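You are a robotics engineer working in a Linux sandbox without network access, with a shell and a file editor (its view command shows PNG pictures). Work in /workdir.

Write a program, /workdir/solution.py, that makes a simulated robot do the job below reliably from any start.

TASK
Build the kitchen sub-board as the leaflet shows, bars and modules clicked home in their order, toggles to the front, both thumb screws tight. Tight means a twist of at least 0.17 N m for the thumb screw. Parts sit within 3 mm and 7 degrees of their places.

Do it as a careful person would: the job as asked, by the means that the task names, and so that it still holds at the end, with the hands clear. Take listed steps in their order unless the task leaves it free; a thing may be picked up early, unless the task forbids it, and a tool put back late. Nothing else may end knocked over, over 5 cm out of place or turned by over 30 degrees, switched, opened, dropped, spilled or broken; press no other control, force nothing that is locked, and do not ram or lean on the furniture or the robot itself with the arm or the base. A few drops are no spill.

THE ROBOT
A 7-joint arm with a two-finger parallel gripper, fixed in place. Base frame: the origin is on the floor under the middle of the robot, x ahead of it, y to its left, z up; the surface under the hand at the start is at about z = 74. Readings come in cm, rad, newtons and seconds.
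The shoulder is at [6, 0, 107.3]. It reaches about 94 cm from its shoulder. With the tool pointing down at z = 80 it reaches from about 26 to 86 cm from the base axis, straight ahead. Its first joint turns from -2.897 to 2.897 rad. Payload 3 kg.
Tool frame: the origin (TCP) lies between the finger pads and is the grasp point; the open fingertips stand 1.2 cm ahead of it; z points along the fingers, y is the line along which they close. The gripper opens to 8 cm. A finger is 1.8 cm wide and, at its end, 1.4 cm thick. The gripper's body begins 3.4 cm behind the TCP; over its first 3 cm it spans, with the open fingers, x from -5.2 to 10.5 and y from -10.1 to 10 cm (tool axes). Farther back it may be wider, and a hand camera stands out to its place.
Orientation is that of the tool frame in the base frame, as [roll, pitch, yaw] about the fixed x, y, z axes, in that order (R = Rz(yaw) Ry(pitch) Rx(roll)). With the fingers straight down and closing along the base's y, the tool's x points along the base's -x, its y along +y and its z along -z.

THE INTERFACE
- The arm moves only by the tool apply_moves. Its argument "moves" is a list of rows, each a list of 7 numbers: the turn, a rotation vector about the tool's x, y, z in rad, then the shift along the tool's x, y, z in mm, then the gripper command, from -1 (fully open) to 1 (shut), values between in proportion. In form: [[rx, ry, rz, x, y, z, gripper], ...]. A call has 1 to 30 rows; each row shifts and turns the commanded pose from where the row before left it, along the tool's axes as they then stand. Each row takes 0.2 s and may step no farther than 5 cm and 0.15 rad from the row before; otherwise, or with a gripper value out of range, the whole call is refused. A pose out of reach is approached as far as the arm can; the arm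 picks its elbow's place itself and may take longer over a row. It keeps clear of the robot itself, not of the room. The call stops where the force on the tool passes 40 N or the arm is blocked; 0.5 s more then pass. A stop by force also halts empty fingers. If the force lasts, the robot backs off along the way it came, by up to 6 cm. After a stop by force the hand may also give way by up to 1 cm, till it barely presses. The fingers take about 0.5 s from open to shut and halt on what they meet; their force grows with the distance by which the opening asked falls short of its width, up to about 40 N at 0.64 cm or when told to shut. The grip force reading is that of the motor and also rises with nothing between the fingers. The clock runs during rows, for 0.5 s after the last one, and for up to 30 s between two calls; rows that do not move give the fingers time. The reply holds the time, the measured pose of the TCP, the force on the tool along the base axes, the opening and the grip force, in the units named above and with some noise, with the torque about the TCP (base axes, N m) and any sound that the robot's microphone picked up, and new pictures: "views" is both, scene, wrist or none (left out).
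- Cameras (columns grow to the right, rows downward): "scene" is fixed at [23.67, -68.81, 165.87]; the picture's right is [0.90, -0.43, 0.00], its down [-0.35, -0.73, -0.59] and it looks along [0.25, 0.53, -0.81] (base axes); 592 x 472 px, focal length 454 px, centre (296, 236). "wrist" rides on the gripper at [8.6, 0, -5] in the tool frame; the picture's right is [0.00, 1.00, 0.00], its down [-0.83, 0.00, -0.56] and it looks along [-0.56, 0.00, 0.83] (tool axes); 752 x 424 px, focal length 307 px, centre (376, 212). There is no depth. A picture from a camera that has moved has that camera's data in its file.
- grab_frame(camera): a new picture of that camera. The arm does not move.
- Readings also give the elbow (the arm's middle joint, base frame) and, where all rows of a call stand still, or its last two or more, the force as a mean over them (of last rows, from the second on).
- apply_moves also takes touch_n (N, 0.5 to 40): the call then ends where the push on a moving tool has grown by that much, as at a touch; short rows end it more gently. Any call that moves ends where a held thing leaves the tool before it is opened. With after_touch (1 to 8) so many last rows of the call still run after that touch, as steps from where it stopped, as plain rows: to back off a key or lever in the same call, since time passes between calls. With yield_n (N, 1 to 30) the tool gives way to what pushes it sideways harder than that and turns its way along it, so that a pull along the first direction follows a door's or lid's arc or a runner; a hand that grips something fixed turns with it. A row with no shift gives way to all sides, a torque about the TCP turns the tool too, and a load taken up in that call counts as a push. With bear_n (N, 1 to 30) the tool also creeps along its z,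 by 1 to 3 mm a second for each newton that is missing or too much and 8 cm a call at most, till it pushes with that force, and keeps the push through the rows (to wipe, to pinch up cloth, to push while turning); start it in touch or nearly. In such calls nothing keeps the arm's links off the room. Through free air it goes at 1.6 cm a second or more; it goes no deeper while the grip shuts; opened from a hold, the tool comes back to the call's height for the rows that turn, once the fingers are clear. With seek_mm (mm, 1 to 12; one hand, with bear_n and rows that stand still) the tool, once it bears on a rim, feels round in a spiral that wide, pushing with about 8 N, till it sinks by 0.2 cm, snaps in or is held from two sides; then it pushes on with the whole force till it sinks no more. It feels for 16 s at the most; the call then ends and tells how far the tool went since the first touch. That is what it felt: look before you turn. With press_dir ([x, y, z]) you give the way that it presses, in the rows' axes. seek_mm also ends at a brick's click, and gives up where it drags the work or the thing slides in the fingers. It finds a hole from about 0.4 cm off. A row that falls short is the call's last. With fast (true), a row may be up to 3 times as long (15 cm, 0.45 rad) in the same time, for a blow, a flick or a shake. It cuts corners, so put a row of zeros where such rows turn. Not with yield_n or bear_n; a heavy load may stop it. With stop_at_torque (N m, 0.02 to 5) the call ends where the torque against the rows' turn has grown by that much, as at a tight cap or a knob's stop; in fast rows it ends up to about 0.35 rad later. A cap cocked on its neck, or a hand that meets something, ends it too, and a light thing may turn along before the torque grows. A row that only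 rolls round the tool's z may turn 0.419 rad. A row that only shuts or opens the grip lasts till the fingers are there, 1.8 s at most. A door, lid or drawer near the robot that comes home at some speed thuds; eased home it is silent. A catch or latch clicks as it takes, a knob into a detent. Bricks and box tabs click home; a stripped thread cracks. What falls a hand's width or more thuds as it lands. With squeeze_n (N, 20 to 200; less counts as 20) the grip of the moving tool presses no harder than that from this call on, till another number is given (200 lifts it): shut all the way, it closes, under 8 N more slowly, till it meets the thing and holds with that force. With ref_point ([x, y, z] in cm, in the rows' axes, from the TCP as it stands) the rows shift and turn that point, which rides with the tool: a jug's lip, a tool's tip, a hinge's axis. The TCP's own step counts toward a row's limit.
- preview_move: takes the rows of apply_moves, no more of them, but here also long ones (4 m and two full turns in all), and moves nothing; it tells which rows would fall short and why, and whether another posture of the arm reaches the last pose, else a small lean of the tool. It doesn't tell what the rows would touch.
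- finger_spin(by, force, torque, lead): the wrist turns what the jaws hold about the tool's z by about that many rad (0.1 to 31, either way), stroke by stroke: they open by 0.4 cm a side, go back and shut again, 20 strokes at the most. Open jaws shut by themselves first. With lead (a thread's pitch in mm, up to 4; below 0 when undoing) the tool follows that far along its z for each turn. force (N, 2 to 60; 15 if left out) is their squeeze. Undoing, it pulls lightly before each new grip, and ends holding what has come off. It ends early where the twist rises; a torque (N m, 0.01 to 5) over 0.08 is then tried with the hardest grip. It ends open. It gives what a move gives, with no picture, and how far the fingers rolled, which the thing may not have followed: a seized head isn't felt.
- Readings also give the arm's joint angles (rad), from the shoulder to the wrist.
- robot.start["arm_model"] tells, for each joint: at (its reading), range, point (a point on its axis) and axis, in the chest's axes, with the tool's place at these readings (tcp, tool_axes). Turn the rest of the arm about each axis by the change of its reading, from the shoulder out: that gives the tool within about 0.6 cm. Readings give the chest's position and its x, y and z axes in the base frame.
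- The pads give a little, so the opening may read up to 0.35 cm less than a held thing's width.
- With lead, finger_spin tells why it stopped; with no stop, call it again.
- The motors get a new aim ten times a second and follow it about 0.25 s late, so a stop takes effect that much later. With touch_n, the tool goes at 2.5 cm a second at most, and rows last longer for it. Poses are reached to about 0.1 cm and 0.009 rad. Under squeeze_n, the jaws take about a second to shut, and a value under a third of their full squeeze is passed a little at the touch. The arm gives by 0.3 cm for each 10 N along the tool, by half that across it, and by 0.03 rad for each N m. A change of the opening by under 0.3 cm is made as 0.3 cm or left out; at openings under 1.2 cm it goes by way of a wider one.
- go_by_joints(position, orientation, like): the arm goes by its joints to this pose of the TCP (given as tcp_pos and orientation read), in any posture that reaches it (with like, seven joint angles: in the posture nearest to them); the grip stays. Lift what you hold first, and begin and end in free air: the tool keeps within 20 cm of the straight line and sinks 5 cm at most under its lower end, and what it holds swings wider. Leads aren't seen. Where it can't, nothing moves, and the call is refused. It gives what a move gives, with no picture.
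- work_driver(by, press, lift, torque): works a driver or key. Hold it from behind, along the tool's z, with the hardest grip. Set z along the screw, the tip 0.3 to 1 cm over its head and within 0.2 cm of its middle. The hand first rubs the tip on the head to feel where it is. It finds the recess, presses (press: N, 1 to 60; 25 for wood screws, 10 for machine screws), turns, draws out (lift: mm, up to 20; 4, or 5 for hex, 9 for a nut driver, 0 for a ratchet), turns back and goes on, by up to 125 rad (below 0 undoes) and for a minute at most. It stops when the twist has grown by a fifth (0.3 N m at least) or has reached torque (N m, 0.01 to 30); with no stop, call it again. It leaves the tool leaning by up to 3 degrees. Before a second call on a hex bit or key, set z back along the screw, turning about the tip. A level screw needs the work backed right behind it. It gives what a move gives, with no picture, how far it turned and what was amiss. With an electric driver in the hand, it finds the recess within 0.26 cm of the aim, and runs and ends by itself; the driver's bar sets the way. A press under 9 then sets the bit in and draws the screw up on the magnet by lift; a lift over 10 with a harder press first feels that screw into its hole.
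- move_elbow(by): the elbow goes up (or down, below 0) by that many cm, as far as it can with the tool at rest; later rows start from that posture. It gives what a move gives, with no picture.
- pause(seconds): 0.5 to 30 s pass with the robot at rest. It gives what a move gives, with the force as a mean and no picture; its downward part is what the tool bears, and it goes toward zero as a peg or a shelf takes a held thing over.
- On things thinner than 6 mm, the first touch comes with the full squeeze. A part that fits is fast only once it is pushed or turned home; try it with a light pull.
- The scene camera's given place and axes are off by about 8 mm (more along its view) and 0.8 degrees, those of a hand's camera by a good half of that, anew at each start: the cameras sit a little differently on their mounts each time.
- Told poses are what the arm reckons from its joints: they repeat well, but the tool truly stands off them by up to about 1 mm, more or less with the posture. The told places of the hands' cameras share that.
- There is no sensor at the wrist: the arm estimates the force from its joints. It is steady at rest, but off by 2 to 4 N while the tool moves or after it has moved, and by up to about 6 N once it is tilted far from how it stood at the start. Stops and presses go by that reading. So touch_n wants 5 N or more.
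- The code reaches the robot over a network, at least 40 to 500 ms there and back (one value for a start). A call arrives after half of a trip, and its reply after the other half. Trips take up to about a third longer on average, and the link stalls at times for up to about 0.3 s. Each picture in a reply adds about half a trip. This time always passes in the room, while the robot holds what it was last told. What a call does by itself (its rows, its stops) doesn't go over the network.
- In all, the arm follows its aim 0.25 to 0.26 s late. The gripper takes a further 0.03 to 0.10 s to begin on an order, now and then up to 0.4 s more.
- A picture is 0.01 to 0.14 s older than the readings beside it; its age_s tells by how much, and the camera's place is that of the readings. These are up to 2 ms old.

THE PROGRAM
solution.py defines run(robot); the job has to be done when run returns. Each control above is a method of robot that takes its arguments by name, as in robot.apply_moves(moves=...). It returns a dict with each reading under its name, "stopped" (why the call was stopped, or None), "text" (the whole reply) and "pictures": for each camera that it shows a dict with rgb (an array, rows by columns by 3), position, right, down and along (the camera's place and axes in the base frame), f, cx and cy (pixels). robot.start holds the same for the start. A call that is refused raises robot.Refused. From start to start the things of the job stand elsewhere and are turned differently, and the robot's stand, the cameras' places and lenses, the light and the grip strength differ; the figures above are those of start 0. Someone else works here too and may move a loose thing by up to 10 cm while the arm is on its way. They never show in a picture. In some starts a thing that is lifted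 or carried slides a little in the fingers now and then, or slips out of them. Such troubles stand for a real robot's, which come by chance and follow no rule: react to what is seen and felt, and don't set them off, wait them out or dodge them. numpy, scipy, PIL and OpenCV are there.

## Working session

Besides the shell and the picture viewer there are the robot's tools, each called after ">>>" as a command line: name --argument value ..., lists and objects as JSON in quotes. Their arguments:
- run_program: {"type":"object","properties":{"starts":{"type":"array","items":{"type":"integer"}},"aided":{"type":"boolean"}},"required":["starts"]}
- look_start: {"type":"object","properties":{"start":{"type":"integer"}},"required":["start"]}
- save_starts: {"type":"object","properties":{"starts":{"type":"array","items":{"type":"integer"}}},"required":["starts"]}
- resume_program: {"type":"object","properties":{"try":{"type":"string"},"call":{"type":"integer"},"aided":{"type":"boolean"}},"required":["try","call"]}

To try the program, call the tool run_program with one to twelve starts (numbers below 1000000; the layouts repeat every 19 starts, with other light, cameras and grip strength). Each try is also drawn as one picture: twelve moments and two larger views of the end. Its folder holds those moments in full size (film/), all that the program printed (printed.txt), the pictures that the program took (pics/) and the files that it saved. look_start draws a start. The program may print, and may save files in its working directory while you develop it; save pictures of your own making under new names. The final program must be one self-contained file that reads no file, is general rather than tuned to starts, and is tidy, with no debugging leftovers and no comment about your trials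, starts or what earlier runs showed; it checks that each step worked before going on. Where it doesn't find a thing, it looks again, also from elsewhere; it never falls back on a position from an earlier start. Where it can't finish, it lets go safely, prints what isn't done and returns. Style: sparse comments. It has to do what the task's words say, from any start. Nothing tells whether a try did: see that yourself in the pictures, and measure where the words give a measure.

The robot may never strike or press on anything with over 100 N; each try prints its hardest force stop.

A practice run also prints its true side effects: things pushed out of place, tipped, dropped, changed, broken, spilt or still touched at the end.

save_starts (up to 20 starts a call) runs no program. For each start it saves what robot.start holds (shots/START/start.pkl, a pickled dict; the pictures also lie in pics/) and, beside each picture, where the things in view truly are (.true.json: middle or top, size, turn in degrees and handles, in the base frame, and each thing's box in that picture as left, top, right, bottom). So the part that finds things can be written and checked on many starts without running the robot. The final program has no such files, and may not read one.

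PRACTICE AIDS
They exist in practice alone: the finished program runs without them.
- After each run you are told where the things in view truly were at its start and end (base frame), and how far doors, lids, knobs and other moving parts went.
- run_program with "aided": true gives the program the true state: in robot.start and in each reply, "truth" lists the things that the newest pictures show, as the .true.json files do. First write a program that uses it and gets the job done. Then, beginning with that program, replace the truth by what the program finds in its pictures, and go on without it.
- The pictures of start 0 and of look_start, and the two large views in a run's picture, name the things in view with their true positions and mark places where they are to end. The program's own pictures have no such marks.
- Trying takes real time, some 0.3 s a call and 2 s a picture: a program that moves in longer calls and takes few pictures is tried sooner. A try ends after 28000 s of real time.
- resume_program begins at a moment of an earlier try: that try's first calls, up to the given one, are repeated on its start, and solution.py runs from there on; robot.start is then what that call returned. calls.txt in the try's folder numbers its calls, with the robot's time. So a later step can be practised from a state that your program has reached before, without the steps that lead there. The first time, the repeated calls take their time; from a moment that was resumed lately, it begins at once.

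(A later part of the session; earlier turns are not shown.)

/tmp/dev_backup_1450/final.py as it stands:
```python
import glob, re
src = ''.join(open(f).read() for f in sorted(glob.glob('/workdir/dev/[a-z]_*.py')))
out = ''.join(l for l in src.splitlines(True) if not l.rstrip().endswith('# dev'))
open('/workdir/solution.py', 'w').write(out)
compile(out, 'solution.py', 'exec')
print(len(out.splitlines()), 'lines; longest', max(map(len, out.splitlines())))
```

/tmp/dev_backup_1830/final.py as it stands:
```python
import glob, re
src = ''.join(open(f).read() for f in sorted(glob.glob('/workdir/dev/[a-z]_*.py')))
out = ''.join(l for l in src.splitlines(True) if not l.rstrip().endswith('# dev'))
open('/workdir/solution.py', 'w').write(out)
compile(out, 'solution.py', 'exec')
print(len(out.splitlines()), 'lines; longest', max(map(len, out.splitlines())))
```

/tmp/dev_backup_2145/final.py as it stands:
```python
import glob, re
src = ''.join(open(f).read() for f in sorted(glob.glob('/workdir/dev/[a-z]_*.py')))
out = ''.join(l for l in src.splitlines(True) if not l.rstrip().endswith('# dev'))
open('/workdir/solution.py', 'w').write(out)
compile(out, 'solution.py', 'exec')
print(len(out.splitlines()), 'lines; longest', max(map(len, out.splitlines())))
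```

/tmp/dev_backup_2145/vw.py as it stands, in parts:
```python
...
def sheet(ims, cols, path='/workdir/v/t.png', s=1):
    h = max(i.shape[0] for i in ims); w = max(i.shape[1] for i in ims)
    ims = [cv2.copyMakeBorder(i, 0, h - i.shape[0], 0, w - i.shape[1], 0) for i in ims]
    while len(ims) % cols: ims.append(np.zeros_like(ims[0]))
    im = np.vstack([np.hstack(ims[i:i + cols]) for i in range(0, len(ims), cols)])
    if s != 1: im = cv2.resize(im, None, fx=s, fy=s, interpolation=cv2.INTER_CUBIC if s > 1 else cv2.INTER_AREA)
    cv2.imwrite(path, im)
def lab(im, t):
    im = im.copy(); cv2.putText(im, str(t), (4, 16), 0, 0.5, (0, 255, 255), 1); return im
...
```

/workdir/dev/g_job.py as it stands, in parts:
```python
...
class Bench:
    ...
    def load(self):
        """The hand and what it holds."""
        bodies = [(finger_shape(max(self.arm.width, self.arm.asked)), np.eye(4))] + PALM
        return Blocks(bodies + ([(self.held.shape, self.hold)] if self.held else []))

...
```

>>> run_program --starts '[88,89,90,91,92]'

```text
start 88: the program ran to its end; ended at 2885 s after 1142 calls; force stops 0; side effects: none; picture: runs/046_start88/film.png
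truly, at the start (base frame, cm): cable grommet middle [57.6, 16.7, 75.2], turned -167.0 degrees; cable grommet middle [59.9, 24.3, 75.2], turned -37.0 degrees; cable grommet middle [65.6, 16.6, 75.2], turned -2.0 degrees; cable grommet middle [78.5, 13.9, 75.2], turned -2.0 degrees; board cover middle [84.5, 38.9, 75.9], turned -59.0 degrees; ten amp breaker middle [40.2, 66.2, 77.7], turned -55.0 degrees; twenty amp breaker middle [36.1, 71.9, 77.7], turned -55.0 degrees; sixteen amp breaker middle [36.3, 78.6, 77.7], turned -45.0 degrees; thirty-two amp breaker middle [32.0, 81.4, 77.7], turned -38.0 degrees; blank module middle [25.5, 80.8, 77.3], turned -46.0 degrees; sixteen amp breaker middle [21.7, 83.5, 77.7], turned -58.0 degrees; twenty amp breaker middle [32.1, 42.4, 77.7], turned -17.0 degrees; main switch module middle [26.6, 47.3, 77.7], turned -39.0 degrees; safety switch module middle [18.5, 72.0, 77.7], turned -6.0 degrees; surge arrester carrier middle [7.6, 83.3, 74.9], turned 18.0 degrees; surge cartridge middle [18.5, 52.5, 74.9], turned 72.0 degrees
truly, at the end (base frame, cm): cable grommet middle [46.6, 38.8, 76.9], turned -45.0 degrees; cable grommet middle [38.8, 46.6, 76.9], turned -45.0 degrees; board cover middle [48.4, 48.5, 80.1], turned -45.0 degrees; ten amp breaker middle [54.2, 42.7, 79.6], turned -45.0 degrees; twenty amp breaker middle [51.6, 45.3, 79.6], turned -45.0 degrees; sixteen amp breaker middle [50.3, 46.5, 79.6], turned -45.0 degrees; thirty-two amp breaker middle [47.8, 49.1, 79.6], turned -45.0 degrees; blank module middle [55.4, 41.4, 79.2], turned -45.0 degrees; sixteen amp breaker middle [52.9, 44.0, 79.6], turned -45.0 degrees; twenty amp breaker middle [49.1, 47.8, 79.6], turned -45.0 degrees; main switch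 module middle [42.1, 54.8, 79.6], turned -45.0 degrees; safety switch module middle [44.6, 52.3, 79.6], turned -45.0 degrees; surge cartridge middle [46.5, 50.3, 80.7], turned -45.0 degrees; thumb screw middle [61.3, 44.3, 80.8], turned -48.0 degrees; thumb screw middle [35.6, 52.5, 80.8], turned -61.0 degrees; leaflet middle [63.5, 74.3, 87.3], turned -43.0 degrees
Looking again (grommet): it slipped out of the fingers.
Looking again (grommet): the grommet stands on another edge.
Looking again (grommet): it slipped out of the fingers.
Looking again (grommet): the grommet stands on another edge.
Looking again (surge carrier): the surge carrier is not where it was.
Looking again (surge cartridge): it slipped out of the fingers.
The sub-board is built.
1142 real 1561s cpu 186s 763 MB

start 89: the program ran to its end; ended at 2052 s after 761 calls; force stops 0; side effects: none; picture: runs/046_start89/film.png
truly, at the start (base frame, cm): cable grommet middle [42.3, -10.8, 75.2], turned -147.0 degrees; cable grommet middle [47.1, -16.9, 75.2], turned 78.0 degrees; cable grommet middle [34.1, 0.8, 75.2], turned -95.0 degrees; cable grommet middle [36.0, -40.9, 75.2], turned -108.0 degrees; board cover middle [71.0, -28.6, 75.9], turned -9.0 degrees; ten amp breaker middle [61.7, 17.9, 77.7], turned -86.0 degrees; twenty amp breaker middle [57.4, 25.2, 77.7], turned -97.0 degrees; sixteen amp breaker middle [57.3, 29.2, 77.7], turned -88.0 degrees; thirty-two amp breaker middle [55.7, 38.9, 77.7], turned -77.0 degrees; blank module middle [71.1, 37.1, 74.9], turned -87.0 degrees; sixteen amp breaker middle [71.1, 45.1, 77.7], turned -81.0 degrees; twenty amp breaker middle [49.4, 19.2, 77.7], turned -92.0 degrees; main switch module middle [41.0, 25.0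, 77.7], turned -89.0 degrees; safety switch module middle [45.4, 34.7, 77.7], turned -95.0 degrees; surge arrester carrier middle [38.0, 51.7, 74.9], turned -1.0 degrees; surge cartridge middle [45.7, 46.0, 74.9], turned 124.0 degrees
truly, at the end (base frame, cm): cable grommet middle [45.4, 5.5, 76.9], turned 90.0 degrees; cable grommet middle [45.4, -5.5, 76.9], turned 90.0 degrees; board cover middle [53.6, 0.0, 80.1], turned 90.0 degrees; ten amp breaker middle [53.5, -8.1, 79.6], turned -90.0 degrees; twenty amp breaker middle [53.5, -4.5, 79.6], turned -90.0 degrees; sixteen amp breaker middle [53.5, -2.7, 79.6], turned -90.0 degrees; thirty-two amp breaker middle [53.5, 0.9, 79.6], turned -90.0 degrees; blank module middle [53.5, -9.9, 79.2], turned -90.0 degrees; sixteen amp breaker middle [53.5, -6.3, 79.6], turned -90.0 degrees; twenty amp breaker middle [53.5, -0.9, 79.6], turned -90.0 degrees; main switch module middle [53.5, 9.0, 79.6], turned -90.0 degrees; safety switch module middle [53.5, 5.4, 79.6], turned -90.0 degrees; surge cartridge middle [53.5, 2.6, 80.7], turned -90.0 degrees; thumb screw middle [59.7, -12.0, 80.8], turned 169.0 degrees; thumb screw middle [47.3, 12.0, 80.8], turned 128.0 degrees; leaflet middle [87.1, 7.8, 87.3], turned -106.0 degrees
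Looking again (grommet): it slipped out of the fingers.
Looking again (grommet): it slipped out of the fingers.
The sub-board is built.
761 real 1250s cpu 112s 630 MB

start 90: the program ran to its end; ended at 1901 s after 806 calls; force stops 0; side effects: none; picture: runs/046_start90/film.png
truly, at the start (base frame, cm): cable grommet middle [43.1, -6.3, 75.2], turned 27.0 degrees; cable grommet middle [45.3, -37.9, 75.2], turned -93.0 degrees; cable grommet middle [39.0, -18.6, 75.2], turned -18.0 degrees; cable grommet middle [39.4, -11.4, 75.2], turned 96.0 degrees; board cover middle [65.1, -35.6, 75.9], turned -96.0 degrees; ten amp breaker middle [74.9, 21.1, 77.7], turned -57.0 degrees; twenty amp breaker middle [65.1, 25.3, 77.7], turned -73.0 degrees; sixteen amp breaker middle [75.9, 28.4, 77.7], turned -120.0 degrees; thirty-two amp breaker middle [77.2, 37.5, 77.7], turned -123.0 degrees; blank module middle [65.0, 37.7, 74.9], turned -107.0 degrees; sixteen amp breaker middle [78.7, 47.8, 77.7], turned -62.0 degrees; twenty amp breaker middle [50.4, 24.8, 77.7], turned -81.0 degrees; main switch module middle [51.4, 32.1, 75.8], turned -95.0 degrees; safety switch module middle [54.1, 40.6, 77.7], turned -92.0 degrees; surge arrester carrier middle [63.9, 56.9, 74.9], turned -104.0 degrees; surge cartridge middle [52.1, 48.3, 74.9], turned 0.0 degrees
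truly, at the end (base frame, cm): cable grommet middle [50.4, 10.5, 76.9], turned 90.0 degrees; cable grommet middle [50.4, -0.5, 76.9], turned 90.0 degrees; board cover middle [58.6, 5.0, 80.1], turned -90.0 degrees; ten amp breaker middle [58.5, -3.1, 79.6], turned -90.0 degrees; twenty amp breaker middle [58.5, 0.5, 79.6], turned -90.0 degrees; sixteen amp breaker middle [58.5, 2.3, 79.6], turned -90.0 degrees; thirty-two amp breaker middle [58.5, 5.9, 79.6], turned -90.0 degrees; blank module middle [58.5, -4.9, 79.2], turned -90.0 degrees; sixteen amp breaker middle [58.5, -1.3, 79.6], turned -90.0 degrees; twenty amp breaker middle [58.5, 4.1, 79.6], turned -90.0 degrees; main switch module middle [58.5, 14.0, 79.6], turned -90.0 degrees; safety switch module middle [58.5, 10.4, 79.6], turned -90.0 degrees; surge cartridge middle [58.5, 7.6, 80.7], turned -90.0 degrees; thumb screw middle [64.7, -7.0, 80.8], turned -13.0 degrees; thumb screw middle [52.3, 17.0, 80.8], turned -24.0 degrees; leaflet middle [93.0, 7.0, 87.3], turned -90.0 degrees
Looking again (main switch): it slipped out of the fingers.
Looking again (10 A breaker): it slipped out of the fingers.
Looking again (10 A breaker): something is in the way.
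The sub-board is built.
806 real 1189s cpu 106s 433 MB

start 91: the program ran to its end; ended at 1810 s after 751 calls; force stops 0; side effects: none; picture: runs/046_start91/film.png
truly, at the start (base frame, cm): cable grommet middle [42.3, 25.0, 75.2], turned -97.0 degrees; cable grommet middle [51.0, 15.5, 75.2], turned -108.0 degrees; cable grommet middle [60.6, 5.8, 75.2], turned 12.0 degrees; cable grommet middle [67.6, 1.9, 75.2], turned -55.0 degrees; board cover middle [76.9, 16.3, 75.9], turned 128.0 degrees; ten amp breaker middle [53.7, 58.8, 77.7], turned -25.0 degrees; twenty amp breaker middle [30.2, 53.6, 77.7], turned -51.0 degrees; sixteen amp breaker middle [49.0, 65.2, 77.7], turned -55.0 degrees; thirty-two amp breaker middle [43.4, 65.3, 77.7], turned -46.0 degrees; blank module middle [20.9, 73.5, 74.9], turned 71.0 degrees; sixteen amp breaker middle [35.2, 64.2, 77.7], turned -60.0 degrees; twenty amp breaker middle [38.9, 54.5, 77.7], turned -43.0 degrees; main switch module middle [28.6, 39.5, 77.7], turned -48.0 degrees; safety switch module middle [24.8, 57.2, 77.7], turned -38.0 degrees; surge arrester carrier middle [15.6, 61.4, 74.9], turned -135.0 degrees; surge cartridge middle [28.8, 67.2, 74.9], turned -44.0 degrees
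truly, at the end (base frame, cm): cable grommet middle [42.4, 36.0, 76.9], turned -45.0 degrees; cable grommet middle [50.1, 28.2, 76.9], turned 135.0 degrees; board cover middle [52.0, 37.9, 80.1], turned -45.0 degrees; ten amp breaker middle [57.7, 32.1, 79.6], turned -45.0 degrees; twenty amp breaker middle [55.2, 34.6, 79.6], turned -45.0 degrees; sixteen amp breaker middle [53.9, 35.9, 79.6], turned -45.0 degrees; thirty-two amp breaker middle [51.3, 38.5, 79.6], turned -45.0 degrees; blank module middle [59.0, 30.8, 79.2], turned -45.0 degrees; sixteen amp breaker middle [56.4, 33.4, 79.6], turned -45.0 degrees; twenty amp breaker middle [52.6, 37.2, 79.6], turned -45.0 degrees; main switch module middle [45.6, 44.2, 79.6], turned -45.0 degrees; safety switch module middle [48.2, 41.6, 79.6], turned -45.0 degrees; surge cartridge middle [50.1, 39.7, 80.7], turned -45.0 degrees; thumb screw middle [39.1, 41.9, 80.8], turned -63.0 degrees; thumb screw middle [64.8, 33.7, 80.8], turned 79.0 degrees; leaflet middle [75.2, 63.3, 87.3], turned -41.0 degrees
The sub-board is built.
751 real 1090s cpu 93s 433 MB

start 92: the program ran to its end; ended at 2231 s after 812 calls; force stops 0; side effects: none; picture: runs/046_start92/film.png
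truly, at the start (base frame, cm): cable grommet middle [39.5, 23.3, 75.2], turned -107.0 degrees; cable grommet middle [64.6, 43.2, 75.2], turned -2.0 degrees; cable grommet middle [58.0, 21.0, 75.2], turned 42.0 degrees; cable grommet middle [62.6, 4.2, 75.2], turned 41.0 degrees; board cover middle [83.8, 24.7, 75.9], turned 42.0 degrees; ten amp breaker middle [34.8, 54.6, 77.7], turned -33.0 degrees; twenty amp breaker middle [36.4, 64.5, 77.7], turned -39.0 degrees; sixteen amp breaker middle [28.0, 62.0, 77.7], turned -42.0 degrees; thirty-two amp breaker middle [33.7, 75.8, 77.7], turned -28.0 degrees; blank module middle [25.9, 77.1, 77.3], turned -14.0 degrees; sixteen amp breaker middle [18.2, 78.2, 77.7], turned -43.0 degrees; twenty amp breaker middle [24.8, 42.0, 77.7], turned -35.0 degrees; main switch module middle [24.1, 51.9, 77.7], turned -41.0 degrees; safety switch module middle [14.1, 62.8, 75.8], turned -110.0 degrees; surge arrester carrier middle [43.7, 61.6, 74.9], turned -59.0 degrees; surge cartridge middle [31.4, 31.5, 74.9], turned 21.0 degrees
truly, at the end (base frame, cm): cable grommet middle [35.3, 36.0, 76.9], turned -45.0 degrees; cable grommet middle [43.1, 28.2, 76.9], turned 135.0 degrees; board cover middle [44.9, 37.9, 80.1], turned 135.0 degrees; ten amp breaker middle [50.6, 32.1, 79.6], turned -45.0 degrees; twenty amp breaker middle [48.1, 34.6, 79.6], turned -45.0 degrees; sixteen amp breaker middle [46.8, 35.9, 79.6], turned -45.0 degrees; thirty-two amp breaker middle [44.3, 38.5, 79.6], turned -45.0 degrees; blank module middle [51.9, 30.8, 79.2], turned -45.0 degrees; sixteen amp breaker middle [49.4, 33.4, 79.6], turned -45.0 degrees; twenty amp breaker middle [45.5, 37.2, 79.6], turned -45.0 degrees; main switch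 module middle [38.5, 44.2, 79.6], turned -45.0 degrees; safety switch module middle [41.1, 41.6, 79.6], turned -45.0 degrees; surge cartridge middle [43.0, 39.7, 80.7], turned -45.0 degrees; thumb screw middle [57.8, 33.7, 80.8], turned 32.0 degrees; thumb screw middle [32.0, 41.9, 80.8], turned -55.0 degrees; leaflet middle [65.7, 64.9, 87.3], turned -39.0 degrees
Looking again (thumb screw): it slipped out of the fingers.
The sub-board is built.
812 real 1276s cpu 97s 436 MB
```

```bash
cd /workdir; python dev/sl2.py | grep "^046"; grep -h "far short\|unwound\|stopped on\|caught\|rubs\|blocked" runs/046*/log.txt | cut -c1-150; grep "==\|TROUBLE\|edge\|add \|carry" runs/046_start88/log.txt | cut -c1-130 | head -60
```

```text
046  88 grommet   final tilt   0 h 10.4 gone 22.9 d 6.1 []
046  88 grommet   final tilt   0 h  4.9 gone  0.1 d 1.8 []
046  88 surge car final tilt   0 h 12.6 gone 19.2 d 4.7 []
046  89 grommet   final tilt   0 h 10.6 gone 41.3 d 3.6 []
046  89 grommet   aside tilt  20 h  8.0 gone 24.8 d 5.9 []
046  90 main swit aside tilt   0 h 11.9 gone  2.1 d 2.6 []
046  90 10 A brea final tilt   0 h 12.3 gone  0.6 d 5.3 []
046  92 thumb scr final tilt   0 h  9.5 gone 23.0 d 3.7 []
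590   blocked [ 0.11 -0.03  1.44] [ 4.1 -0.4  0.8] stopped in row 21: the force on the tool changed by as much 
41 add screw block 0.62 [28.45 60.77 75.  ] [-0. -0.  1.]
41 == grommet final [0.   0.   2.52] 0.98 [0.12] [60.03 24.32 75.29] t=101
46   edge [ 0.   -0.9  -0.57 -0.48]
48   carry [5.  5.4 6.7 6.7 6.8 7.3 7.8 9.1 9.9 9.9 9.9]
73 == grommet final [0.   0.   1.66] 0.98 [0.12] [57.69 16.6  75.28] t=200
78   edge [ 0.   -0.25 -0.46 -0.53]
80   carry [4.9 5.2 5.5 5.7 6.  6.3 6.7 6.8 7.1 7.4 7.7 8.  8.3 8.6 8.8]
105 == grommet final [0.   0.   1.66] 0.98 [0.12] [65.73 16.5  75.29] t=275
111   edge [ 0.   -0.25 -0.42 -0.52]
113   carry [4.9 5.1 5.2 5.3 5.5 5.6 5.8 6.2 8.4 8.9 8.9 8.9 8.9 8.9 8.9 8.9 8.9 8.2 8.5 8.8 9.1]
115 TROUBLE it slipped out of the fingers [61.8  39.1  84.43] t=296
127 add grommet 0.45 [64.73 33.69 74.49] [ 0.  1. -0.]
127 add grommet 0.60 [64.73 33.69 75.21] [0.54 0.84 0.  ]
127 == grommet final [0.   0.   1.66] 0.98 [0.12] [78.63 13.72 75.3 ] t=320
132   edge [ 0.   -0.34 -0.5  -0.5 ]
134   carry [5.  5.2 5.9 6.3 6.3 6.3 6.6 8.4 8.9 8.9 8.9 8.9 8.4 8.7 9. ]
157 == grommet aside [0.47 0.69 1.24] 2.47 [27.46] [64.73 33.69 75.21] t=408
166   carry [6.7 6.3 6.6 7.3 5.3 5.6 5.8 5.8 5.9 6.3 6.1 5.7 5.1 4.8 4.8]
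177 == grommet aside [1.17 0.   2.3 ] 0.98 [55.] [63.78 20.37 75.43] t=450
184   edge [ 0.   -1.13  0.44 -0.73]
184 TROUBLE the grommet stands on another edge [64.7  19.68 76.55] t=469
196 == grommet aside [-1.17  0.    2.3 ] 0.98 [55.] [63.8  20.27 75.41] t=500
202   edge [ 0.   -0.96 -0.81 -1.15]
204   carry [5.9 5.6 5.1 4.6 4.1 3.4 3.2 3.2 3.2 3.2 3.2 3.2 3.2 3.2 3.2 3.2 3.2 3.2]
216 == grommet final [0.   0.   1.66] 0.98 [0.] [70.54 13.56 75.23] t=541
222   edge [ 0.   -0.1  -0.36 -0.25]
225   carry [3.2 3.5 3.8 4.9 4.9 4.9 4.9 6.3 6.3 6.3 6.3 8.9 8.9 8.9 8.9 8.9 8.9 8.9 8.9]
226 TROUBLE it slipped out of the fingers [70.59 13.5  78.94] t=558
239 add grommet 0.67 [72.4  13.47 74.49] [0. 1. 0.]
239 == grommet aside [0.   1.25 2.52] 2.86 [30.] [72.4  13.47 74.49] t=592
248   carry [3.9 3.2 3.2 3.2 3.2 3.2 3.2 3.2 3.2 3.2 3.2 3.2 3.2 3.2 3.2 3.8 4.9 4.9 4.9 4.9 4.9]
257 == grommet final [0.   0.   1.66] 0.98 [0.] [72.27 22.04 75.23] t=633
264   edge [ 0.   -0.47  0.67 -0.  ]
264 TROUBLE the grommet stands on another edge [72.32 21.86 75.71] t=655
277 == grommet aside [1.63 0.   0.59] 0.98 [30.] [72.37 21.97 75.29] t=695
283   edge [ 0.   -0.49 -0.51 -0.88]
286   carry [4.9 4.9 4.9 4.9 4.9 4.9 4.9 4.9 4.9 4.9 3.8 3.8 3.8 3.2 3.2 3.2 3.2 3.2 3.2 3.4]
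295 == grommet aside [-1.17  0.    2.3 ] 0.98 [55.] [72.21  5.07 75.43] t=732
303   edge [ 0.   -1.04 -0.93 -1.33]
305   carry [3.2 3.2 3.2 3.2 3.2 3.2 3.2 3.2 3.2 3.2 3.2 3.2 3.5 4.9 4.9]
314 == grommet final [0.   0.   1.66] 0.98 [0.] [79.04 15.23 75.23] t=776
322   edge [ 0.   -0.52 -0.39 -0.62]
324   carry [4.9 5.3 6.3 6.3 6.3 6.6 6.9 7.3 8.9 8.9 8.9 8.9 8.9]
351 == neutral bar aside [0.   0.92 1.18] 2.36 [29.96] [63.39 31.21 74.76] t=849
364   carry [6.7 6.7 6.6 6.4 6.3 6.3 6.3 5.3 5.  4.8 4.8 4.8 5.  5.  5.  4.8 4.8 4.8 4.8]
373 == neutral bar aside [0.   0.   1.92] 1.38 [60.] [60.38 16.99 77.99] t=900
382   carry [4.8 4.8 3.8 3.4 3.7 5.3 5.6 5.6 5.6 5.5 5.4 5.3 5.2 5.1 6.3 6.3 6.3 6.3 6.3 6.3 6.3 5.8 5.3 5.  5.  5.  5. ]
392 == neutral bar final [2.68 0.   3.14] 0.82 [0.] [68.88 22.05 75.18] t=937
400   carry [5.  5.3 6.3 6.3 6.3 8.9 8.9 8.9 8.9 8.9 8.9 8.9 9.1 9.5 9.8]
426 == earth bar final [-2.68  0.    3.14] 0.82 [0.12] [49.78 27.05 75.22] t=1001
434   carry [6.7 6.8 6.9 7.  7.1 8.9 8.9 8.9 8.9 8.9 8.9 8.9 8.9 8.9 8.9]
455 == main switch final [0.   0.   5.78] 4.48 [0.12] [26.71 47.38 77.72] t=1062
464   carry [ 9.9 10.  10.   9.9  9.9  9.9  9.9  9.9  9.9]
481 == safety switch final [0.   0.   5.78] 4.48 [0.12] [18.72 72.1  77.74] t=1112
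490   carry [ 9.9  9.9  9.9  9.9 10.8 10.8 10.8]
509 TROUBLE the surge carrier is not where it was [ 6.62 70.06 88.5 ] t=1167
522 add surge carrier 0.63 [ 7.77 83.44 74.87] [ 1. -0. -0.]
527 == surge carrier aside [1.01 0.71 1.76] 2.52 [15.] [ 7.7  83.5  74.87] t=1220
535   carry [9.9 9.9 9.9 9.9 9.9 9.9 9.9 9.9 9.8 9.8 9.8 9.  6.9 5.3]
544 == surge carrier aside [ 1.01 -3.18  4.66] 1.81 [45.] [13.04 64.69 74.87] t=1252
```

```bash
cd /workdir; grep -B12 -A12 "in the way" runs/046_start90/log.txt | cut -c1-150
```

```text
563   after 0.59 [0.22 0.15 0.49] home True
563 == 10 A breaker final [0.51 0.   5.78] 4.48 [0.09] [74.95 21.05 77.81] t=1085
564   short [0.   0.04 0.6 ] [0.   0.   0.01] [ 0.04  0.82  0.33  1.45 -0.3   0.92 -1.68] [0.95] False
566   relook 0.78/0.60 [ 0.67 -0.48 -0.  ] 0.36
569   second 0.68 [-0.25  0.28 -0.28] 0.28
571   width 4.49 31.20 off [-0.4   0.63 -0.29] [-0.01 -0.13 -0.05]
572   carry [ 6.7  7.1  8.6  8.6 10.8 10.8 10.8 10.8 10.8 10.8 10.8 10.8]
573 TROUBLE it slipped out of the fingers [75.3  20.57 86.35] t=1101
586 add 10 A breaker 0.65 [75.23 15.24 74.87] [-1.  0.  0.]
586 == 10 A breaker aside [-0.76  0.45  3.54] 6.09 [0.] [75.23 15.24 74.87] t=1130
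588   relook 0.55/0.60 [0.62 0.34 0.  ] 0.00
590   blocked [ 0.11 -0.03  1.44] [ 4.1 -0.4  0.8] stopped in row 21: the force on the tool changed by as much 
590 TROUBLE something is in the way [75.8  15.48 77.07] t=1144
602 doubt 10 A breaker 0.00 0.60
602 add 10 A breaker 0.63 [78.23 10.16 74.87] [-1.  0. -0.]
602 == 10 A breaker aside [-0.76  0.45  3.54] 6.09 [0.] [78.23 10.16 74.87] t=1172
604   relook 0.64/0.60 [ 0.33 -0.2   0.  ] 0.07
607   second 0.66 [-0.56  0.04  1.26] 0.02
609   width 6.08 32.60 off [-0.09 -0.33 -0.65] [ 0.21  0.   -0.05]
610   carry [ 6.7  6.7  6.7  8.9  8.9 10.8  8.9  8.9  8.9  6.6  6.5  6.5  6.5  6.4  6.3]
613   in hand 0.65 0.65 [-0.08  0.04  0.2 ] [ 0.03 -0.32 -0.01]
616   down [1.65 0.42 1.17] [2.2 1.7 2. ] True [ 46.14 -24.63  74.87] [-1.  0.  0.]
618 == 10 A breaker aside [-1.01  0.    6.06] 4.48 [30.] [ 44.73 -28.03  74.87] t=1206
621   relook 0.58/0.60 [1.22 2.17 0.  ] 0.07
624   second 0.64 [-0.11 -0.96  0.67] 0.15
```

```bash
cd /workdir/dev; python final.py; python lint.py; cd ..; cp solution.py /tmp/final_2305.py; sed -n 1,32p solution.py; grep -n -i "note(\|keep(\|# dev\|open(\|pickle\|truth\|traceback\|stock_dump\|trial\|earlier\|sleep" solution.py; grep -n "^\s*#\|  # " solution.py | grep -v -- "-----" | cut -c1-150
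```

```text
2463 lines; longest 120
unused def run
attrs never read set()
"""Builds the kitchen sub-board. Lengths are in cm; poses are 4 x 4 matrices in the base frame."""
import collections
import contextlib
import functools
import heapq
import itertools

import cv2
import numpy as np
from scipy import ndimage
from scipy.spatial import KDTree
from scipy.spatial.transform import Rotation

TABLE = 74.0
X, Y, Z = np.eye(3)
WOOD, WHITE, BLACK, RED, ORANGE, YELLOW, GREEN, BLUE, PURPLE, METAL, OTHER = range(11)


class Trouble(Exception):
    """A step did not work."""


# ---------------------------------------------------------------- geometry

def unit(v):
    return np.asarray(v, float) / np.linalg.norm(v)


def rot(vector):
    return Rotation.from_rotvec(vector).as_matrix()


189:# Each part's frame: origin under its middle, x along the rail, y to the back, z up.
329:# How a part goes in: the height at which it enters its guides, the height that shows it is in them, how far it keeps
330:# off its neighbour till then, the push (N) while it is held, the most that the hand may lean, whether it clicks,
331:# where the fingertips can press it home, and the least merit that it has in a picture once it is there.
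372:# Colour, then mean and spread of red over blue, green excess and brightness (logs, from the table's own).
1003:        # Its head fits either way up; the stem tells which is right.
1427:    # A screw stands only in a hole.
1700:            # Under the fingertips a thing lags behind, so they go farther where there is room.
1713:        # A thing that is slid against a wall of the case turns square to it.
1728:# Where the camera looks in the case's frame (x, y), from which side and how steeply (degrees), and from how far.
1988:        # What is unaccounted for may stand on top of other things.
2167:        # A grommet shows too little to better the first measure, unless it has slid.
2326:            # On any but its lower edge it stands proud.
```

>>> run_program --starts '[93,94,95,96,97]'

```text
start 93: the program ran to its end; ended at 2119 s after 798 calls; force stops 0; side effects: none; picture: runs/047_start93/film.png
truly, at the start (base frame, cm): cable grommet middle [70.2, -2.9, 75.2], turned -135.0 degrees; cable grommet middle [48.7, 8.2, 75.2], turned 56.0 degrees; cable grommet middle [61.1, 35.9, 75.2], turned 120.0 degrees; cable grommet middle [64.9, 2.8, 75.2], turned -91.0 degrees; board cover middle [76.2, 16.3, 75.9], turned 132.0 degrees; ten amp breaker middle [31.3, 52.0, 77.7], turned -51.0 degrees; twenty amp breaker middle [37.7, 59.8, 77.7], turned -26.0 degrees; sixteen amp breaker middle [24.9, 53.4, 77.7], turned -30.0 degrees; thirty-two amp breaker middle [32.1, 65.0, 77.7], turned -72.0 degrees; blank module middle [21.6, 69.4, 77.3], turned -73.0 degrees; sixteen amp breaker middle [11.3, 72.4, 77.7], turned -72.0 degrees; twenty amp breaker middle [22.9, 30.1, 77.7], turned -32.0 degrees; main switch module middle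 [13.4, 42.4, 77.7], turned -52.0 degrees; safety switch module middle [9.7, 54.3, 77.7], turned -72.0 degrees; surge arrester carrier middle [1.9, 66.6, 74.9], turned 116.0 degrees; surge cartridge middle [52.3, 49.7, 74.9], turned -147.0 degrees
truly, at the end (base frame, cm): cable grommet middle [39.5, 24.6, 76.9], turned -45.0 degrees; cable grommet middle [31.7, 32.5, 76.9], turned -45.0 degrees; board cover middle [41.3, 34.3, 80.1], turned 135.0 degrees; ten amp breaker middle [47.1, 28.6, 79.6], turned -45.0 degrees; twenty amp breaker middle [44.5, 31.1, 79.6], turned -45.0 degrees; sixteen amp breaker middle [43.3, 32.4, 79.6], turned -45.0 degrees; thirty-two amp breaker middle [40.7, 34.9, 79.6], turned -45.0 degrees; blank module middle [48.4, 27.3, 79.2], turned -45.0 degrees; sixteen amp breaker middle [45.8, 29.8, 79.6], turned -45.0 degrees; twenty amp breaker middle [42.0, 33.7, 79.6], turned -45.0 degrees; main switch module middle [35.0, 40.7, 79.6], turned -45.0 degrees; safety switch module middle [37.5, 38.1, 79.6], turned -45.0 degrees; surge cartridge middle [39.5, 36.2, 80.7], turned -45.0 degrees; thumb screw middle [54.2, 30.2, 80.8], turned 39.0 degrees; thumb screw middle [28.5, 38.4, 80.8], turned -164.0 degrees; leaflet middle [72.6, 52.8, 87.3], turned -45.0 degrees
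Looking again (neutral bar): the neutral bar is not where it was.
Looking again (neutral bar): it slipped out of the fingers.
Looking again (surge cartridge): it slipped out of the fingers.
The sub-board is built.

start 94: the program ran to its end; ended at 1911 s after 762 calls; force stops 0; side effects: none; picture: runs/047_start94/film.png
truly, at the start (base frame, cm): cable grommet middle [37.6, 19.1, 75.2], turned -122.0 degrees; cable grommet middle [60.6, -1.1, 75.2], turned 40.0 degrees; cable grommet middle [36.5, 12.3, 75.2], turned 147.0 degrees; cable grommet middle [39.8, 6.9, 75.2], turned -77.0 degrees; board cover middle [72.9, 7.5, 75.9], turned 130.0 degrees; ten amp breaker middle [39.7, 50.3, 77.7], turned -60.0 degrees; twenty amp breaker middle [35.4, 53.6, 77.7], turned -39.0 degrees; sixteen amp breaker middle [31.2, 55.6, 77.7], turned -51.0 degrees; thirty-two amp breaker middle [22.5, 57.6, 77.7], turned -48.0 degrees; blank module middle [36.6, 71.0, 74.9], turned 89.0 degrees; sixteen amp breaker middle [21.1, 73.9, 77.7], turned -63.0 degrees; twenty amp breaker middle [22.7, 37.6, 77.7], turned -85.0 degrees; main switch module middle [21.0, 48.0, 77.7], turned -62.0 degrees; safety switch module middle [12.4, 52.2, 77.7], turned -17.0 degrees; surge arrester carrier middle [19.5, 27.5, 74.9], turned -126.0 degrees; surge cartridge middle [9.6, 71.9, 74.9], turned 7.0 degrees
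truly, at the end (base frame, cm): cable grommet middle [35.3, 28.9, 76.9], turned 135.0 degrees; cable grommet middle [43.1, 21.1, 76.9], turned 135.0 degrees; board cover middle [44.9, 30.8, 80.1], turned -45.0 degrees; ten amp breaker middle [50.6, 25.0, 79.6], turned -45.0 degrees; twenty amp breaker middle [48.1, 27.6, 79.6], turned -45.0 degrees; sixteen amp breaker middle [46.8, 28.8, 79.6], turned -45.0 degrees; thirty-two amp breaker middle [44.3, 31.4, 79.6], turned -45.0 degrees; blank module middle [51.9, 23.8, 79.2], turned -45.0 degrees; sixteen amp breaker middle [49.4, 26.3, 79.6], turned -45.0 degrees; twenty amp breaker middle [45.5, 30.1, 79.6], turned -45.0 degrees; main switch module middle [38.5, 37.1, 79.6], turned -45.0 degrees; safety switch module middle [41.1, 34.6, 79.6], turned -45.0 degrees; surge arrester carrier middle [43.0, 32.7, 78.1], turned -45.0 degrees; surge cartridge middle [43.0, 32.6, 80.7], turned 135.0 degrees; thumb screw middle [32.0, 34.9, 80.8], turned -99.0 degrees; thumb screw middle [57.8, 26.7, 80.8], turned 173.0 degrees
The sub-board is built.

start 95: the program ran to its end; ended at 2465 s after 974 calls; force stops 1, the hardest at 40 N; side effects: none; picture: runs/047_start95/film.png
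truly, at the start (base frame, cm): cable grommet middle [42.9, -13.9, 75.2], turned 99.0 degrees; cable grommet middle [36.4, -13.1, 75.2], turned 98.0 degrees; cable grommet middle [41.1, -49.1, 75.2], turned -131.0 degrees; cable grommet middle [33.3, -20.1, 75.2], turned 97.0 degrees; board cover middle [57.9, -42.5, 75.9], turned -99.0 degrees; ten amp breaker middle [61.0, 9.0, 77.7], turned -98.0 degrees; twenty amp breaker middle [59.0, 15.4, 77.7], turned -95.0 degrees; sixteen amp breaker middle [59.8, 20.0, 77.7], turned -93.0 degrees; thirty-two amp breaker middle [69.6, 20.0, 77.7], turned -111.0 degrees; blank module middle [56.2, 29.4, 74.9], turned 93.0 degrees; sixteen amp breaker middle [62.6, 37.8, 77.7], turned -59.0 degrees; twenty amp breaker middle [48.5, 10.2, 77.7], turned -79.0 degrees; main switch module middle [44.7, 15.4, 77.7], turned -87.0 degrees; safety switch module middle [46.1, 22.8, 77.7], turned -89.0 degrees; surge arrester carrier middle [36.9, -2.0, 74.9], turned 95.0 degrees; surge cartridge middle [75.2, 8.2, 74.9], turned -48.0 degrees
truly, at the end (base frame, cm): cable grommet middle [45.4, -4.5, 76.9], turned -90.0 degrees; cable grommet middle [45.4, -15.5, 76.9], turned 90.0 degrees; board cover middle [53.6, -10.1, 80.1], turned -90.0 degrees; ten amp breaker middle [53.5, -18.1, 79.6], turned -90.0 degrees; twenty amp breaker middle [53.5, -14.5, 79.6], turned -90.0 degrees; sixteen amp breaker middle [53.5, -16.3, 79.6], turned -90.0 degrees; thirty-two amp breaker middle [53.5, -9.1, 79.6], turned -90.0 degrees; blank module middle [53.5, -19.9, 79.2], turned -89.0 degrees; sixteen amp breaker middle [53.5, -12.7, 79.6], turned -90.0 degrees; twenty amp breaker middle [53.5, -10.9, 79.6], turned -90.0 degrees;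 main switch module middle [53.5, -1.0, 79.6], turned -90.0 degrees; safety switch module middle [53.5, -4.6, 79.6], turned -90.0 degrees; surge cartridge middle [53.5, -7.3, 80.7], turned -90.0 degrees; thumb screw middle [59.7, -22.0, 80.8], turned 146.0 degrees; thumb screw middle [47.3, 2.0, 80.8], turned -153.0 degrees; leaflet middle [83.2, -20.7, 87.3], turned -80.0 degrees
Looking again (neutral bar): it slipped out of the fingers.
Looking again (main switch): it slipped out of the fingers.
Looking again (main switch): it slipped out of the fingers.
Looking again (16 A breaker): the 16 A breaker has slid in the fingers.
Looking again (16 A breaker): it slipped out of the fingers.
Looking again (10 A breaker): it slipped out of the fingers.
Looking again (cover): the cover does not come with the fingers.
The sub-board is built.

start 96: the program ran to its end; ended at 3236 s after 1167 calls; force stops 1, the hardest at 40 N; side effects: board breaker0 on the floor; picture: runs/047_start96/film.png
truly, at the start (base frame, cm): cable grommet middle [34.0, 24.4, 75.2], turned -37.0 degrees; cable grommet middle [47.7, 6.6, 75.2], turned 110.0 degrees; cable grommet middle [29.5, 27.2, 75.2], turned -1.0 degrees; cable grommet middle [61.0, -0.3, 75.2], turned -163.0 degrees; board cover middle [76.4, 17.0, 75.9], turned 50.0 degrees; ten amp breaker middle [38.0, 63.7, 77.7], turned -76.0 degrees; twenty amp breaker middle [26.3, 62.3, 77.7], turned -53.0 degrees; sixteen amp breaker middle [35.0, 68.9, 77.7], turned -52.0 degrees; thirty-two amp breaker middle [28.6, 75.9, 77.7], turned -64.0 degrees; blank module middle [18.1, 75.7, 77.3], turned -68.0 degrees; sixteen amp breaker middle [12.3, 80.0, 77.7], turned -37.0 degrees; twenty amp breaker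 middle [17.2, 47.0, 77.7], turned -40.0 degrees; main switch module middle [16.9, 54.1, 77.7], turned -44.0 degrees; safety switch module middle [13.8, 61.7, 75.8], turned -41.0 degrees; surge arrester carrier middle [-3.4, 64.3, 74.9], turned 124.0 degrees; surge cartridge middle [27.8, 34.3, 74.9], turned 45.0 degrees
truly, at the end (base frame, cm): cable grommet middle [39.5, 31.7, 76.9], turned -45.0 degrees; cable grommet middle [43.3, 51.0, 76.9], turned -45.0 degrees; cable grommet middle [31.7, 39.5, 76.9], turned -45.0 degrees; cable grommet middle [51.0, 43.3, 76.9], turned -45.0 degrees; board cover middle [76.4, 17.0, 75.9], turned 50.0 degrees; ten amp breaker middle [38.0, 63.7, 77.7], turned -76.0 degrees; twenty amp breaker middle [26.3, 62.3, 77.7], turned -53.0 degrees; sixteen amp breaker middle [35.0, 68.9, 77.7], turned -52.0 degrees; thirty-two amp breaker middle [-14.7, 46.4, 0.9], turned -108.0 degrees; blank module middle [18.1, 75.7, 77.3], turned -68.0 degrees; sixteen amp breaker middle [12.3, 80.0, 77.7], turned -37.0 degrees; twenty amp breaker middle [17.2, 47.0, 77.7], turned -40.0 degrees; main switch module middle [35.0, 47.7, 79.6], turned -45.0 degrees; safety switch module middle [37.5, 45.2, 79.6], turned -45.0 degrees; surge arrester carrier middle [39.4, 43.3, 78.1], turned -45.0 degrees; surge cartridge middle [39.5, 43.2, 80.7], turned -45.0 degrees
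Looking again (safety switch): it slipped out of the fingers.
Looking again (surge cartridge): it slipped out of the fingers.
Looking again (32 A breaker): it slipped out of the fingers.
Looking again (32 A breaker): it slipped out of the fingers.
Looking again (32 A breaker): it slipped out of the fingers.
Looking again (32 A breaker): it slipped out of the fingers.
Looking again (32 A breaker): the 32 A breaker is not in sight.
Looking again (32 A breaker): the 32 A breaker is not where it was.
Looking again (32 A breaker): the 32 A breaker does not come with the fingers.
Stopped: the 32 A breaker is not in sight.
Not done: 32 A breaker, 20 A breaker, 16 A breaker, 20 A breaker, 16 A breaker, 10 A breaker, blank module, cover, thumb screw, thumb screw.

start 97: the program ran to its end; ended at 1795 s after 682 calls; force stops 0; side effects: none; picture: runs/047_start97/film.png
truly, at the start (base frame, cm): cable grommet middle [70.4, 12.6, 75.2], turned -171.0 degrees; cable grommet middle [75.1, 0.0, 75.2], turned 165.0 degrees; cable grommet middle [33.8, 33.5, 75.2], turned 17.0 degrees; cable grommet middle [63.3, 48.0, 75.2], turned -13.0 degrees; board cover middle [82.4, 28.1, 75.9], turned 45.0 degrees; ten amp breaker middle [41.1, 59.9, 77.7], turned -44.0 degrees; twenty amp breaker middle [36.4, 62.4, 77.7], turned -46.0 degrees; sixteen amp breaker middle [34.2, 66.2, 77.7], turned -56.0 degrees; thirty-two amp breaker middle [32.7, 72.8, 77.7], turned -26.0 degrees; blank module middle [26.5, 77.1, 77.3], turned -45.0 degrees; sixteen amp breaker middle [20.2, 76.3, 77.7], turned -37.0 degrees; twenty amp breaker middle [32.9, 52.2, 77.7], turned -37.0 degrees; main switch module middle [21.0, 57.0, 77.7], turned -45.0 degrees; safety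 switch module middle [18.1, 64.8, 77.7], turned -64.0 degrees; surge arrester carrier middle [8.7, 74.9, 74.9], turned 99.0 degrees; surge cartridge middle [25.9, 45.3, 74.9], turned -165.0 degrees
truly, at the end (base frame, cm): cable grommet middle [38.8, 39.5, 76.9], turned -45.0 degrees; cable grommet middle [46.6, 31.7, 76.9], turned -45.0 degrees; board cover middle [48.4, 41.4, 80.1], turned 135.0 degrees; ten amp breaker middle [54.2, 35.6, 79.6], turned -45.0 degrees; twenty amp breaker middle [51.6, 38.2, 79.6], turned -45.0 degrees; sixteen amp breaker middle [50.3, 39.5, 79.6], turned -45.0 degrees; thirty-two amp breaker middle [47.8, 42.0, 79.6], turned -45.0 degrees; blank module middle [55.4, 34.4, 79.2], turned -45.0 degrees; sixteen amp breaker middle [52.9, 36.9, 79.6], turned -45.0 degrees; twenty amp breaker middle [49.1, 40.7, 79.6], turned -45.0 degrees; main switch module middle [42.1, 47.7, 79.6], turned -45.0 degrees; safety switch module middle [44.6, 45.2, 79.6], turned -45.0 degrees; surge cartridge middle [46.6, 43.3, 80.7], turned -45.0 degrees; thumb screw middle [61.3, 37.3, 80.8], turned -120.0 degrees; thumb screw middle [35.6, 45.5, 80.8], turned -137.0 degrees; leaflet middle [66.6, 71.9, 87.3], turned -59.0 degrees
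The sub-board is built.
```

```bash
cd /workdir; ls runs/047_start96 runs/047_start96/film | head -40; ls runs/047_start96/pics | wc -l; ls runs/047_start96/pics | sed -n '1,4p;200,204p'; sed -n '500,504p' runs/047_start96/calls.txt; cat runs/047_start96/pics/$(ls runs/047_start96/pics | grep json | sed -n 100p)
```

```text
runs/047_start96:
calls.txt
film
film.png
pics
printed.txt
solution.py

runs/047_start96/film:
00_0s.png
01_55s.png
02_175s.png
03_286s.png
04_451s.png
05_696s.png
06_1067s.png
07_1324s.png
08_1658s.png
09_2056s.png
10_2815s.png
11_3236s.png
804
000_scene.json
000_scene.png
000_wrist.json
000_wrist.png
1160_wrist.png
1163_wrist.json
1163_wrist.png
1166_wrist.json
1166_wrist.png
500 1066.8 s apply_moves
501 1067.8 s apply_moves
502 1069.2 s apply_moves
503 1074.0 s apply_moves
504 1075.0 s apply_moves
{"position": [77.41, 43.36, 102.43], "right": [-0.3077, -0.9515, 0.003], "down": [-0.8384, 0.2726, 0.4721], "along": [-0.4499, 0.1427, -0.8816], "f": 307.0, "cx": 376.0, "cy": 212.0, "age_s": 0.104}
```

View /workdir/runs/047_start96/film.png

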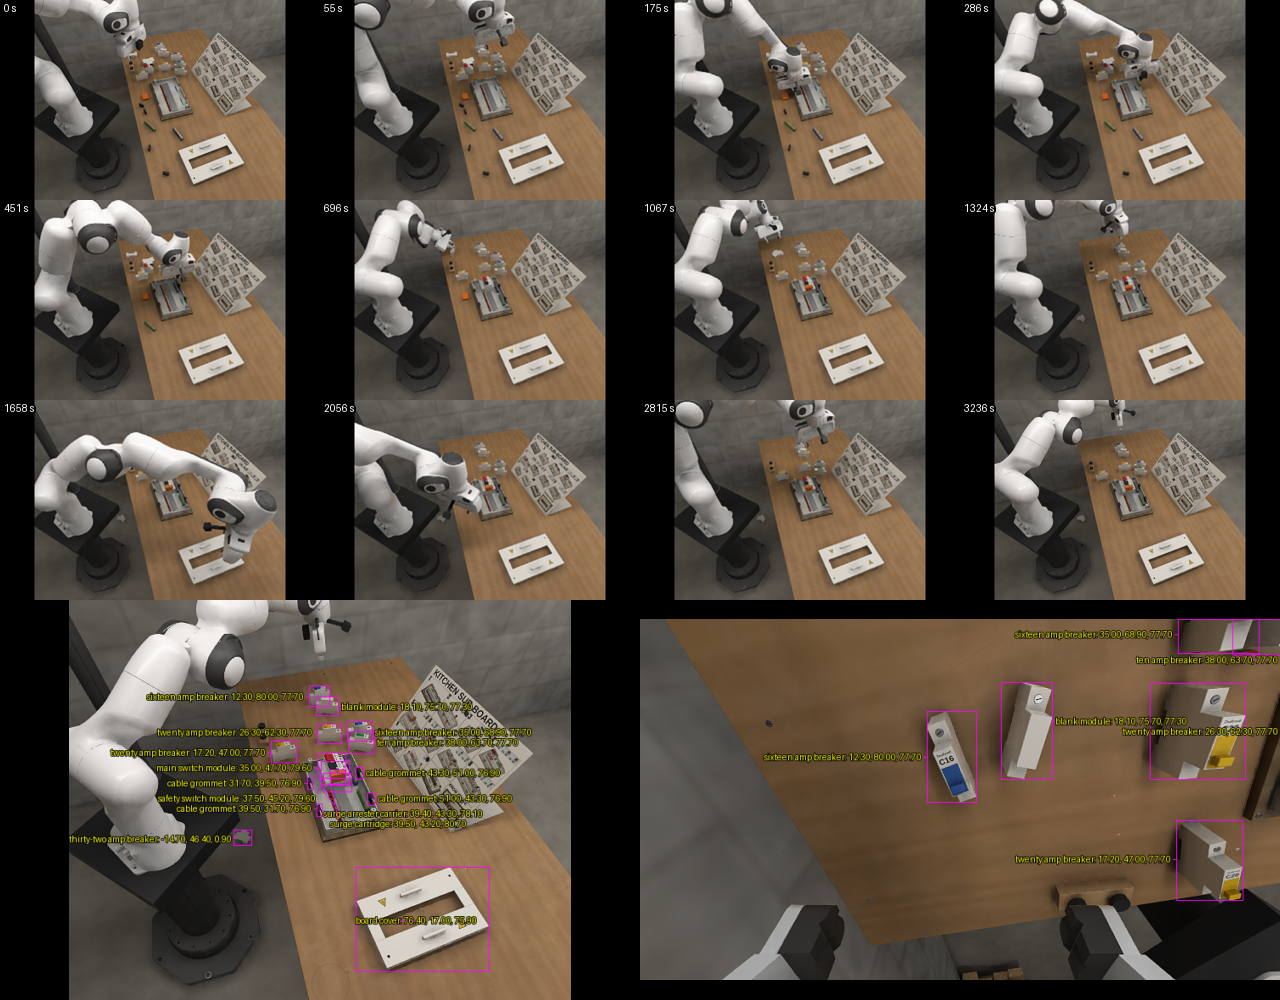

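```bash
cd /workdir; python - <<'E'
import glob,json,os,cv2,numpy as np
d='runs/047_start96/'
t={int(l.split()[0]):float(l.split()[1]) for l in open(d+'calls.txt')}
fs=sorted((int(os.path.basename(f).split('_')[0]),f) for f in glob.glob(d+'pics/*wrist.png'))
sel=[(n,f) for n,f in fs if 900<t.get(n,0)<1300]
for n,f in sel:
    j=json.load(open(f[:-3]+'json')); R=np.array([j['right'],j['down'],j['along']]).T
    C=np.array([[0,-0.8272,-0.5619],[1,0,0],[0,-0.5619,0.8272]]); Rt=R@C.T; p=np.array(j['position'])-Rt@[8.6,0,-5]
    print(n,int(t[n]),p.round(1),'tilt',int(np.degrees(np.arccos(-Rt[2,2]))),end=' | ' if sel.index((n,f))%3<2 else '\n')
E
```

```text
416 903 [30.9 39.  95.8] tilt 28 | <stdin>:9: RuntimeWarning: invalid value encountered in arccos
Traceback (most recent call last):
  File "<stdin>", line 9, in <module>
ValueError: cannot convert float NaN to integer
```

```bash
cd /workdir; cat > dev/pp.py <<'E'
import glob,json,os,cv2,sys,numpy as np
d=glob.glob('/workdir/runs/%s*/'%sys.argv[1])[0]
t={int(l.split()[0]):float(l.split()[1]) for l in open(d+'calls.txt')}
fs=sorted((int(os.path.basename(f).split('_')[0]),f) for f in glob.glob(d+'pics/*wrist.png'))
sel=[(n,f) for n,f in fs if float(sys.argv[2])<t.get(n,0)<float(sys.argv[3])]
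for k,(n,f) in enumerate(sel):
    j=json.load(open(f[:-3]+'json')); R=np.array([j['right'],j['down'],j['along']]).T
    C=np.array([[0,-0.8272,-0.5619],[1,0,0],[0,-0.5619,0.8272]]); Rt=R@C.T; p=np.array(j['position'])-Rt@[8.6,0,-5]
    print(n,int(t[n]),p.round(0),'t',int(np.degrees(np.arccos(np.clip(-Rt[2,2],-1,1)))),end=' | ' if k%3<2 else '\n')
E
python dev/pp.py 047_start96 900 1260
```

```text
416 903 [31. 39. 96.] t 28 | 418 906 [30. 31. 96.] t 0 | 420 911 [30. 34. 96.] t 6
423 915 [30. 36. 88.] t 7 | 425 920 [28. 34. 86.] t 0 | 429 925 [28. 34. 76.] t 0
435 933 [51. 15. 81.] t 0 | 445 952 [53. 16. 86.] t 30 | 448 956 [53. 16. 76.] t 29
454 967 [54.  6. 82.] t 59 | 465 990 [54.  6. 86.] t 0 | 469 999 [54.  6. 77.] t 0
475 1012 [40. 43. 88.] t 0 | 478 1021 [40. 43. 84.] t 1 | 489 1043 [40. 43. 85.] t 1
492 1050 [29. 76. 86.] t 0 | 495 1057 [29. 76. 80.] t 0 | 504 1075 [24. 75. 96.] t 0
506 1077 [28. 74. 97.] t 6 | 508 1083 [26. 66. 96.] t 28 | 510 1085 [32. 73. 96.] t 0
512 1090 [31. 77. 96.] t 5 | 514 1094 [31. 82. 86.] t 44 | 517 1097 [31. 82. 76.] t 44
526 1112 [26. 77. 96.] t 0 | 528 1113 [29. 74. 96.] t 6 | 530 1115 [33. 75. 96.] t 0
532 1123 [31. 77. 96.] t 5 | 534 1127 [30. 84. 87.] t 34 | 538 1135 [30. 84. 76.] t 34
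544 1152 [-3. 68. 85.] t 35 | 553 1173 [-3. 69. 86.] t 34 | 556 1181 [-3. 69. 76.] t 34
561 1191 [-5. 76. 89.] t 55 | 572 1224 [-6. 76. 86.] t 0 | 576 1232 [-6. 76. 80.] t 0
586 1253 [-9. 74. 96.] t 0 | 588 1256 [-5. 74. 97.] t 6 | 590 1259 [-4. 68. 96.] t 28
```

```bash
cd /workdir; sed -n '572,590p' runs/047_start96/calls.txt | xargs; cd dev; python - <<'E'
from vw import *
ims=[lab(cv2.imread('/workdir/runs/047_start96/pics/%03d_wrist.png'%n),str(n)) for n in (553,561,572,576,586,590)]
sheet(ims,2)
E
```

```text
572 1224.5 s apply_moves 573 1228.0 s apply_moves 574 1229.0 s apply_moves 575 1231.0 s apply_moves 576 1232.0 s apply_moves 577 1234.7 s apply_moves 578 1236.4 s apply_moves 579 1239.1 s apply_moves 580 1240.1 s apply_moves 581 1243.9 s apply_moves 582 1244.9 s apply_moves 583 1247.4 s apply_moves 584 1248.4 s apply_moves 585 1252.0 s apply_moves 586 1253.0 s apply_moves 587 1255.2 s apply_moves 588 1256.2 s apply_moves 589 1258.3 s apply_moves 590 1259.3 s apply_moves
```

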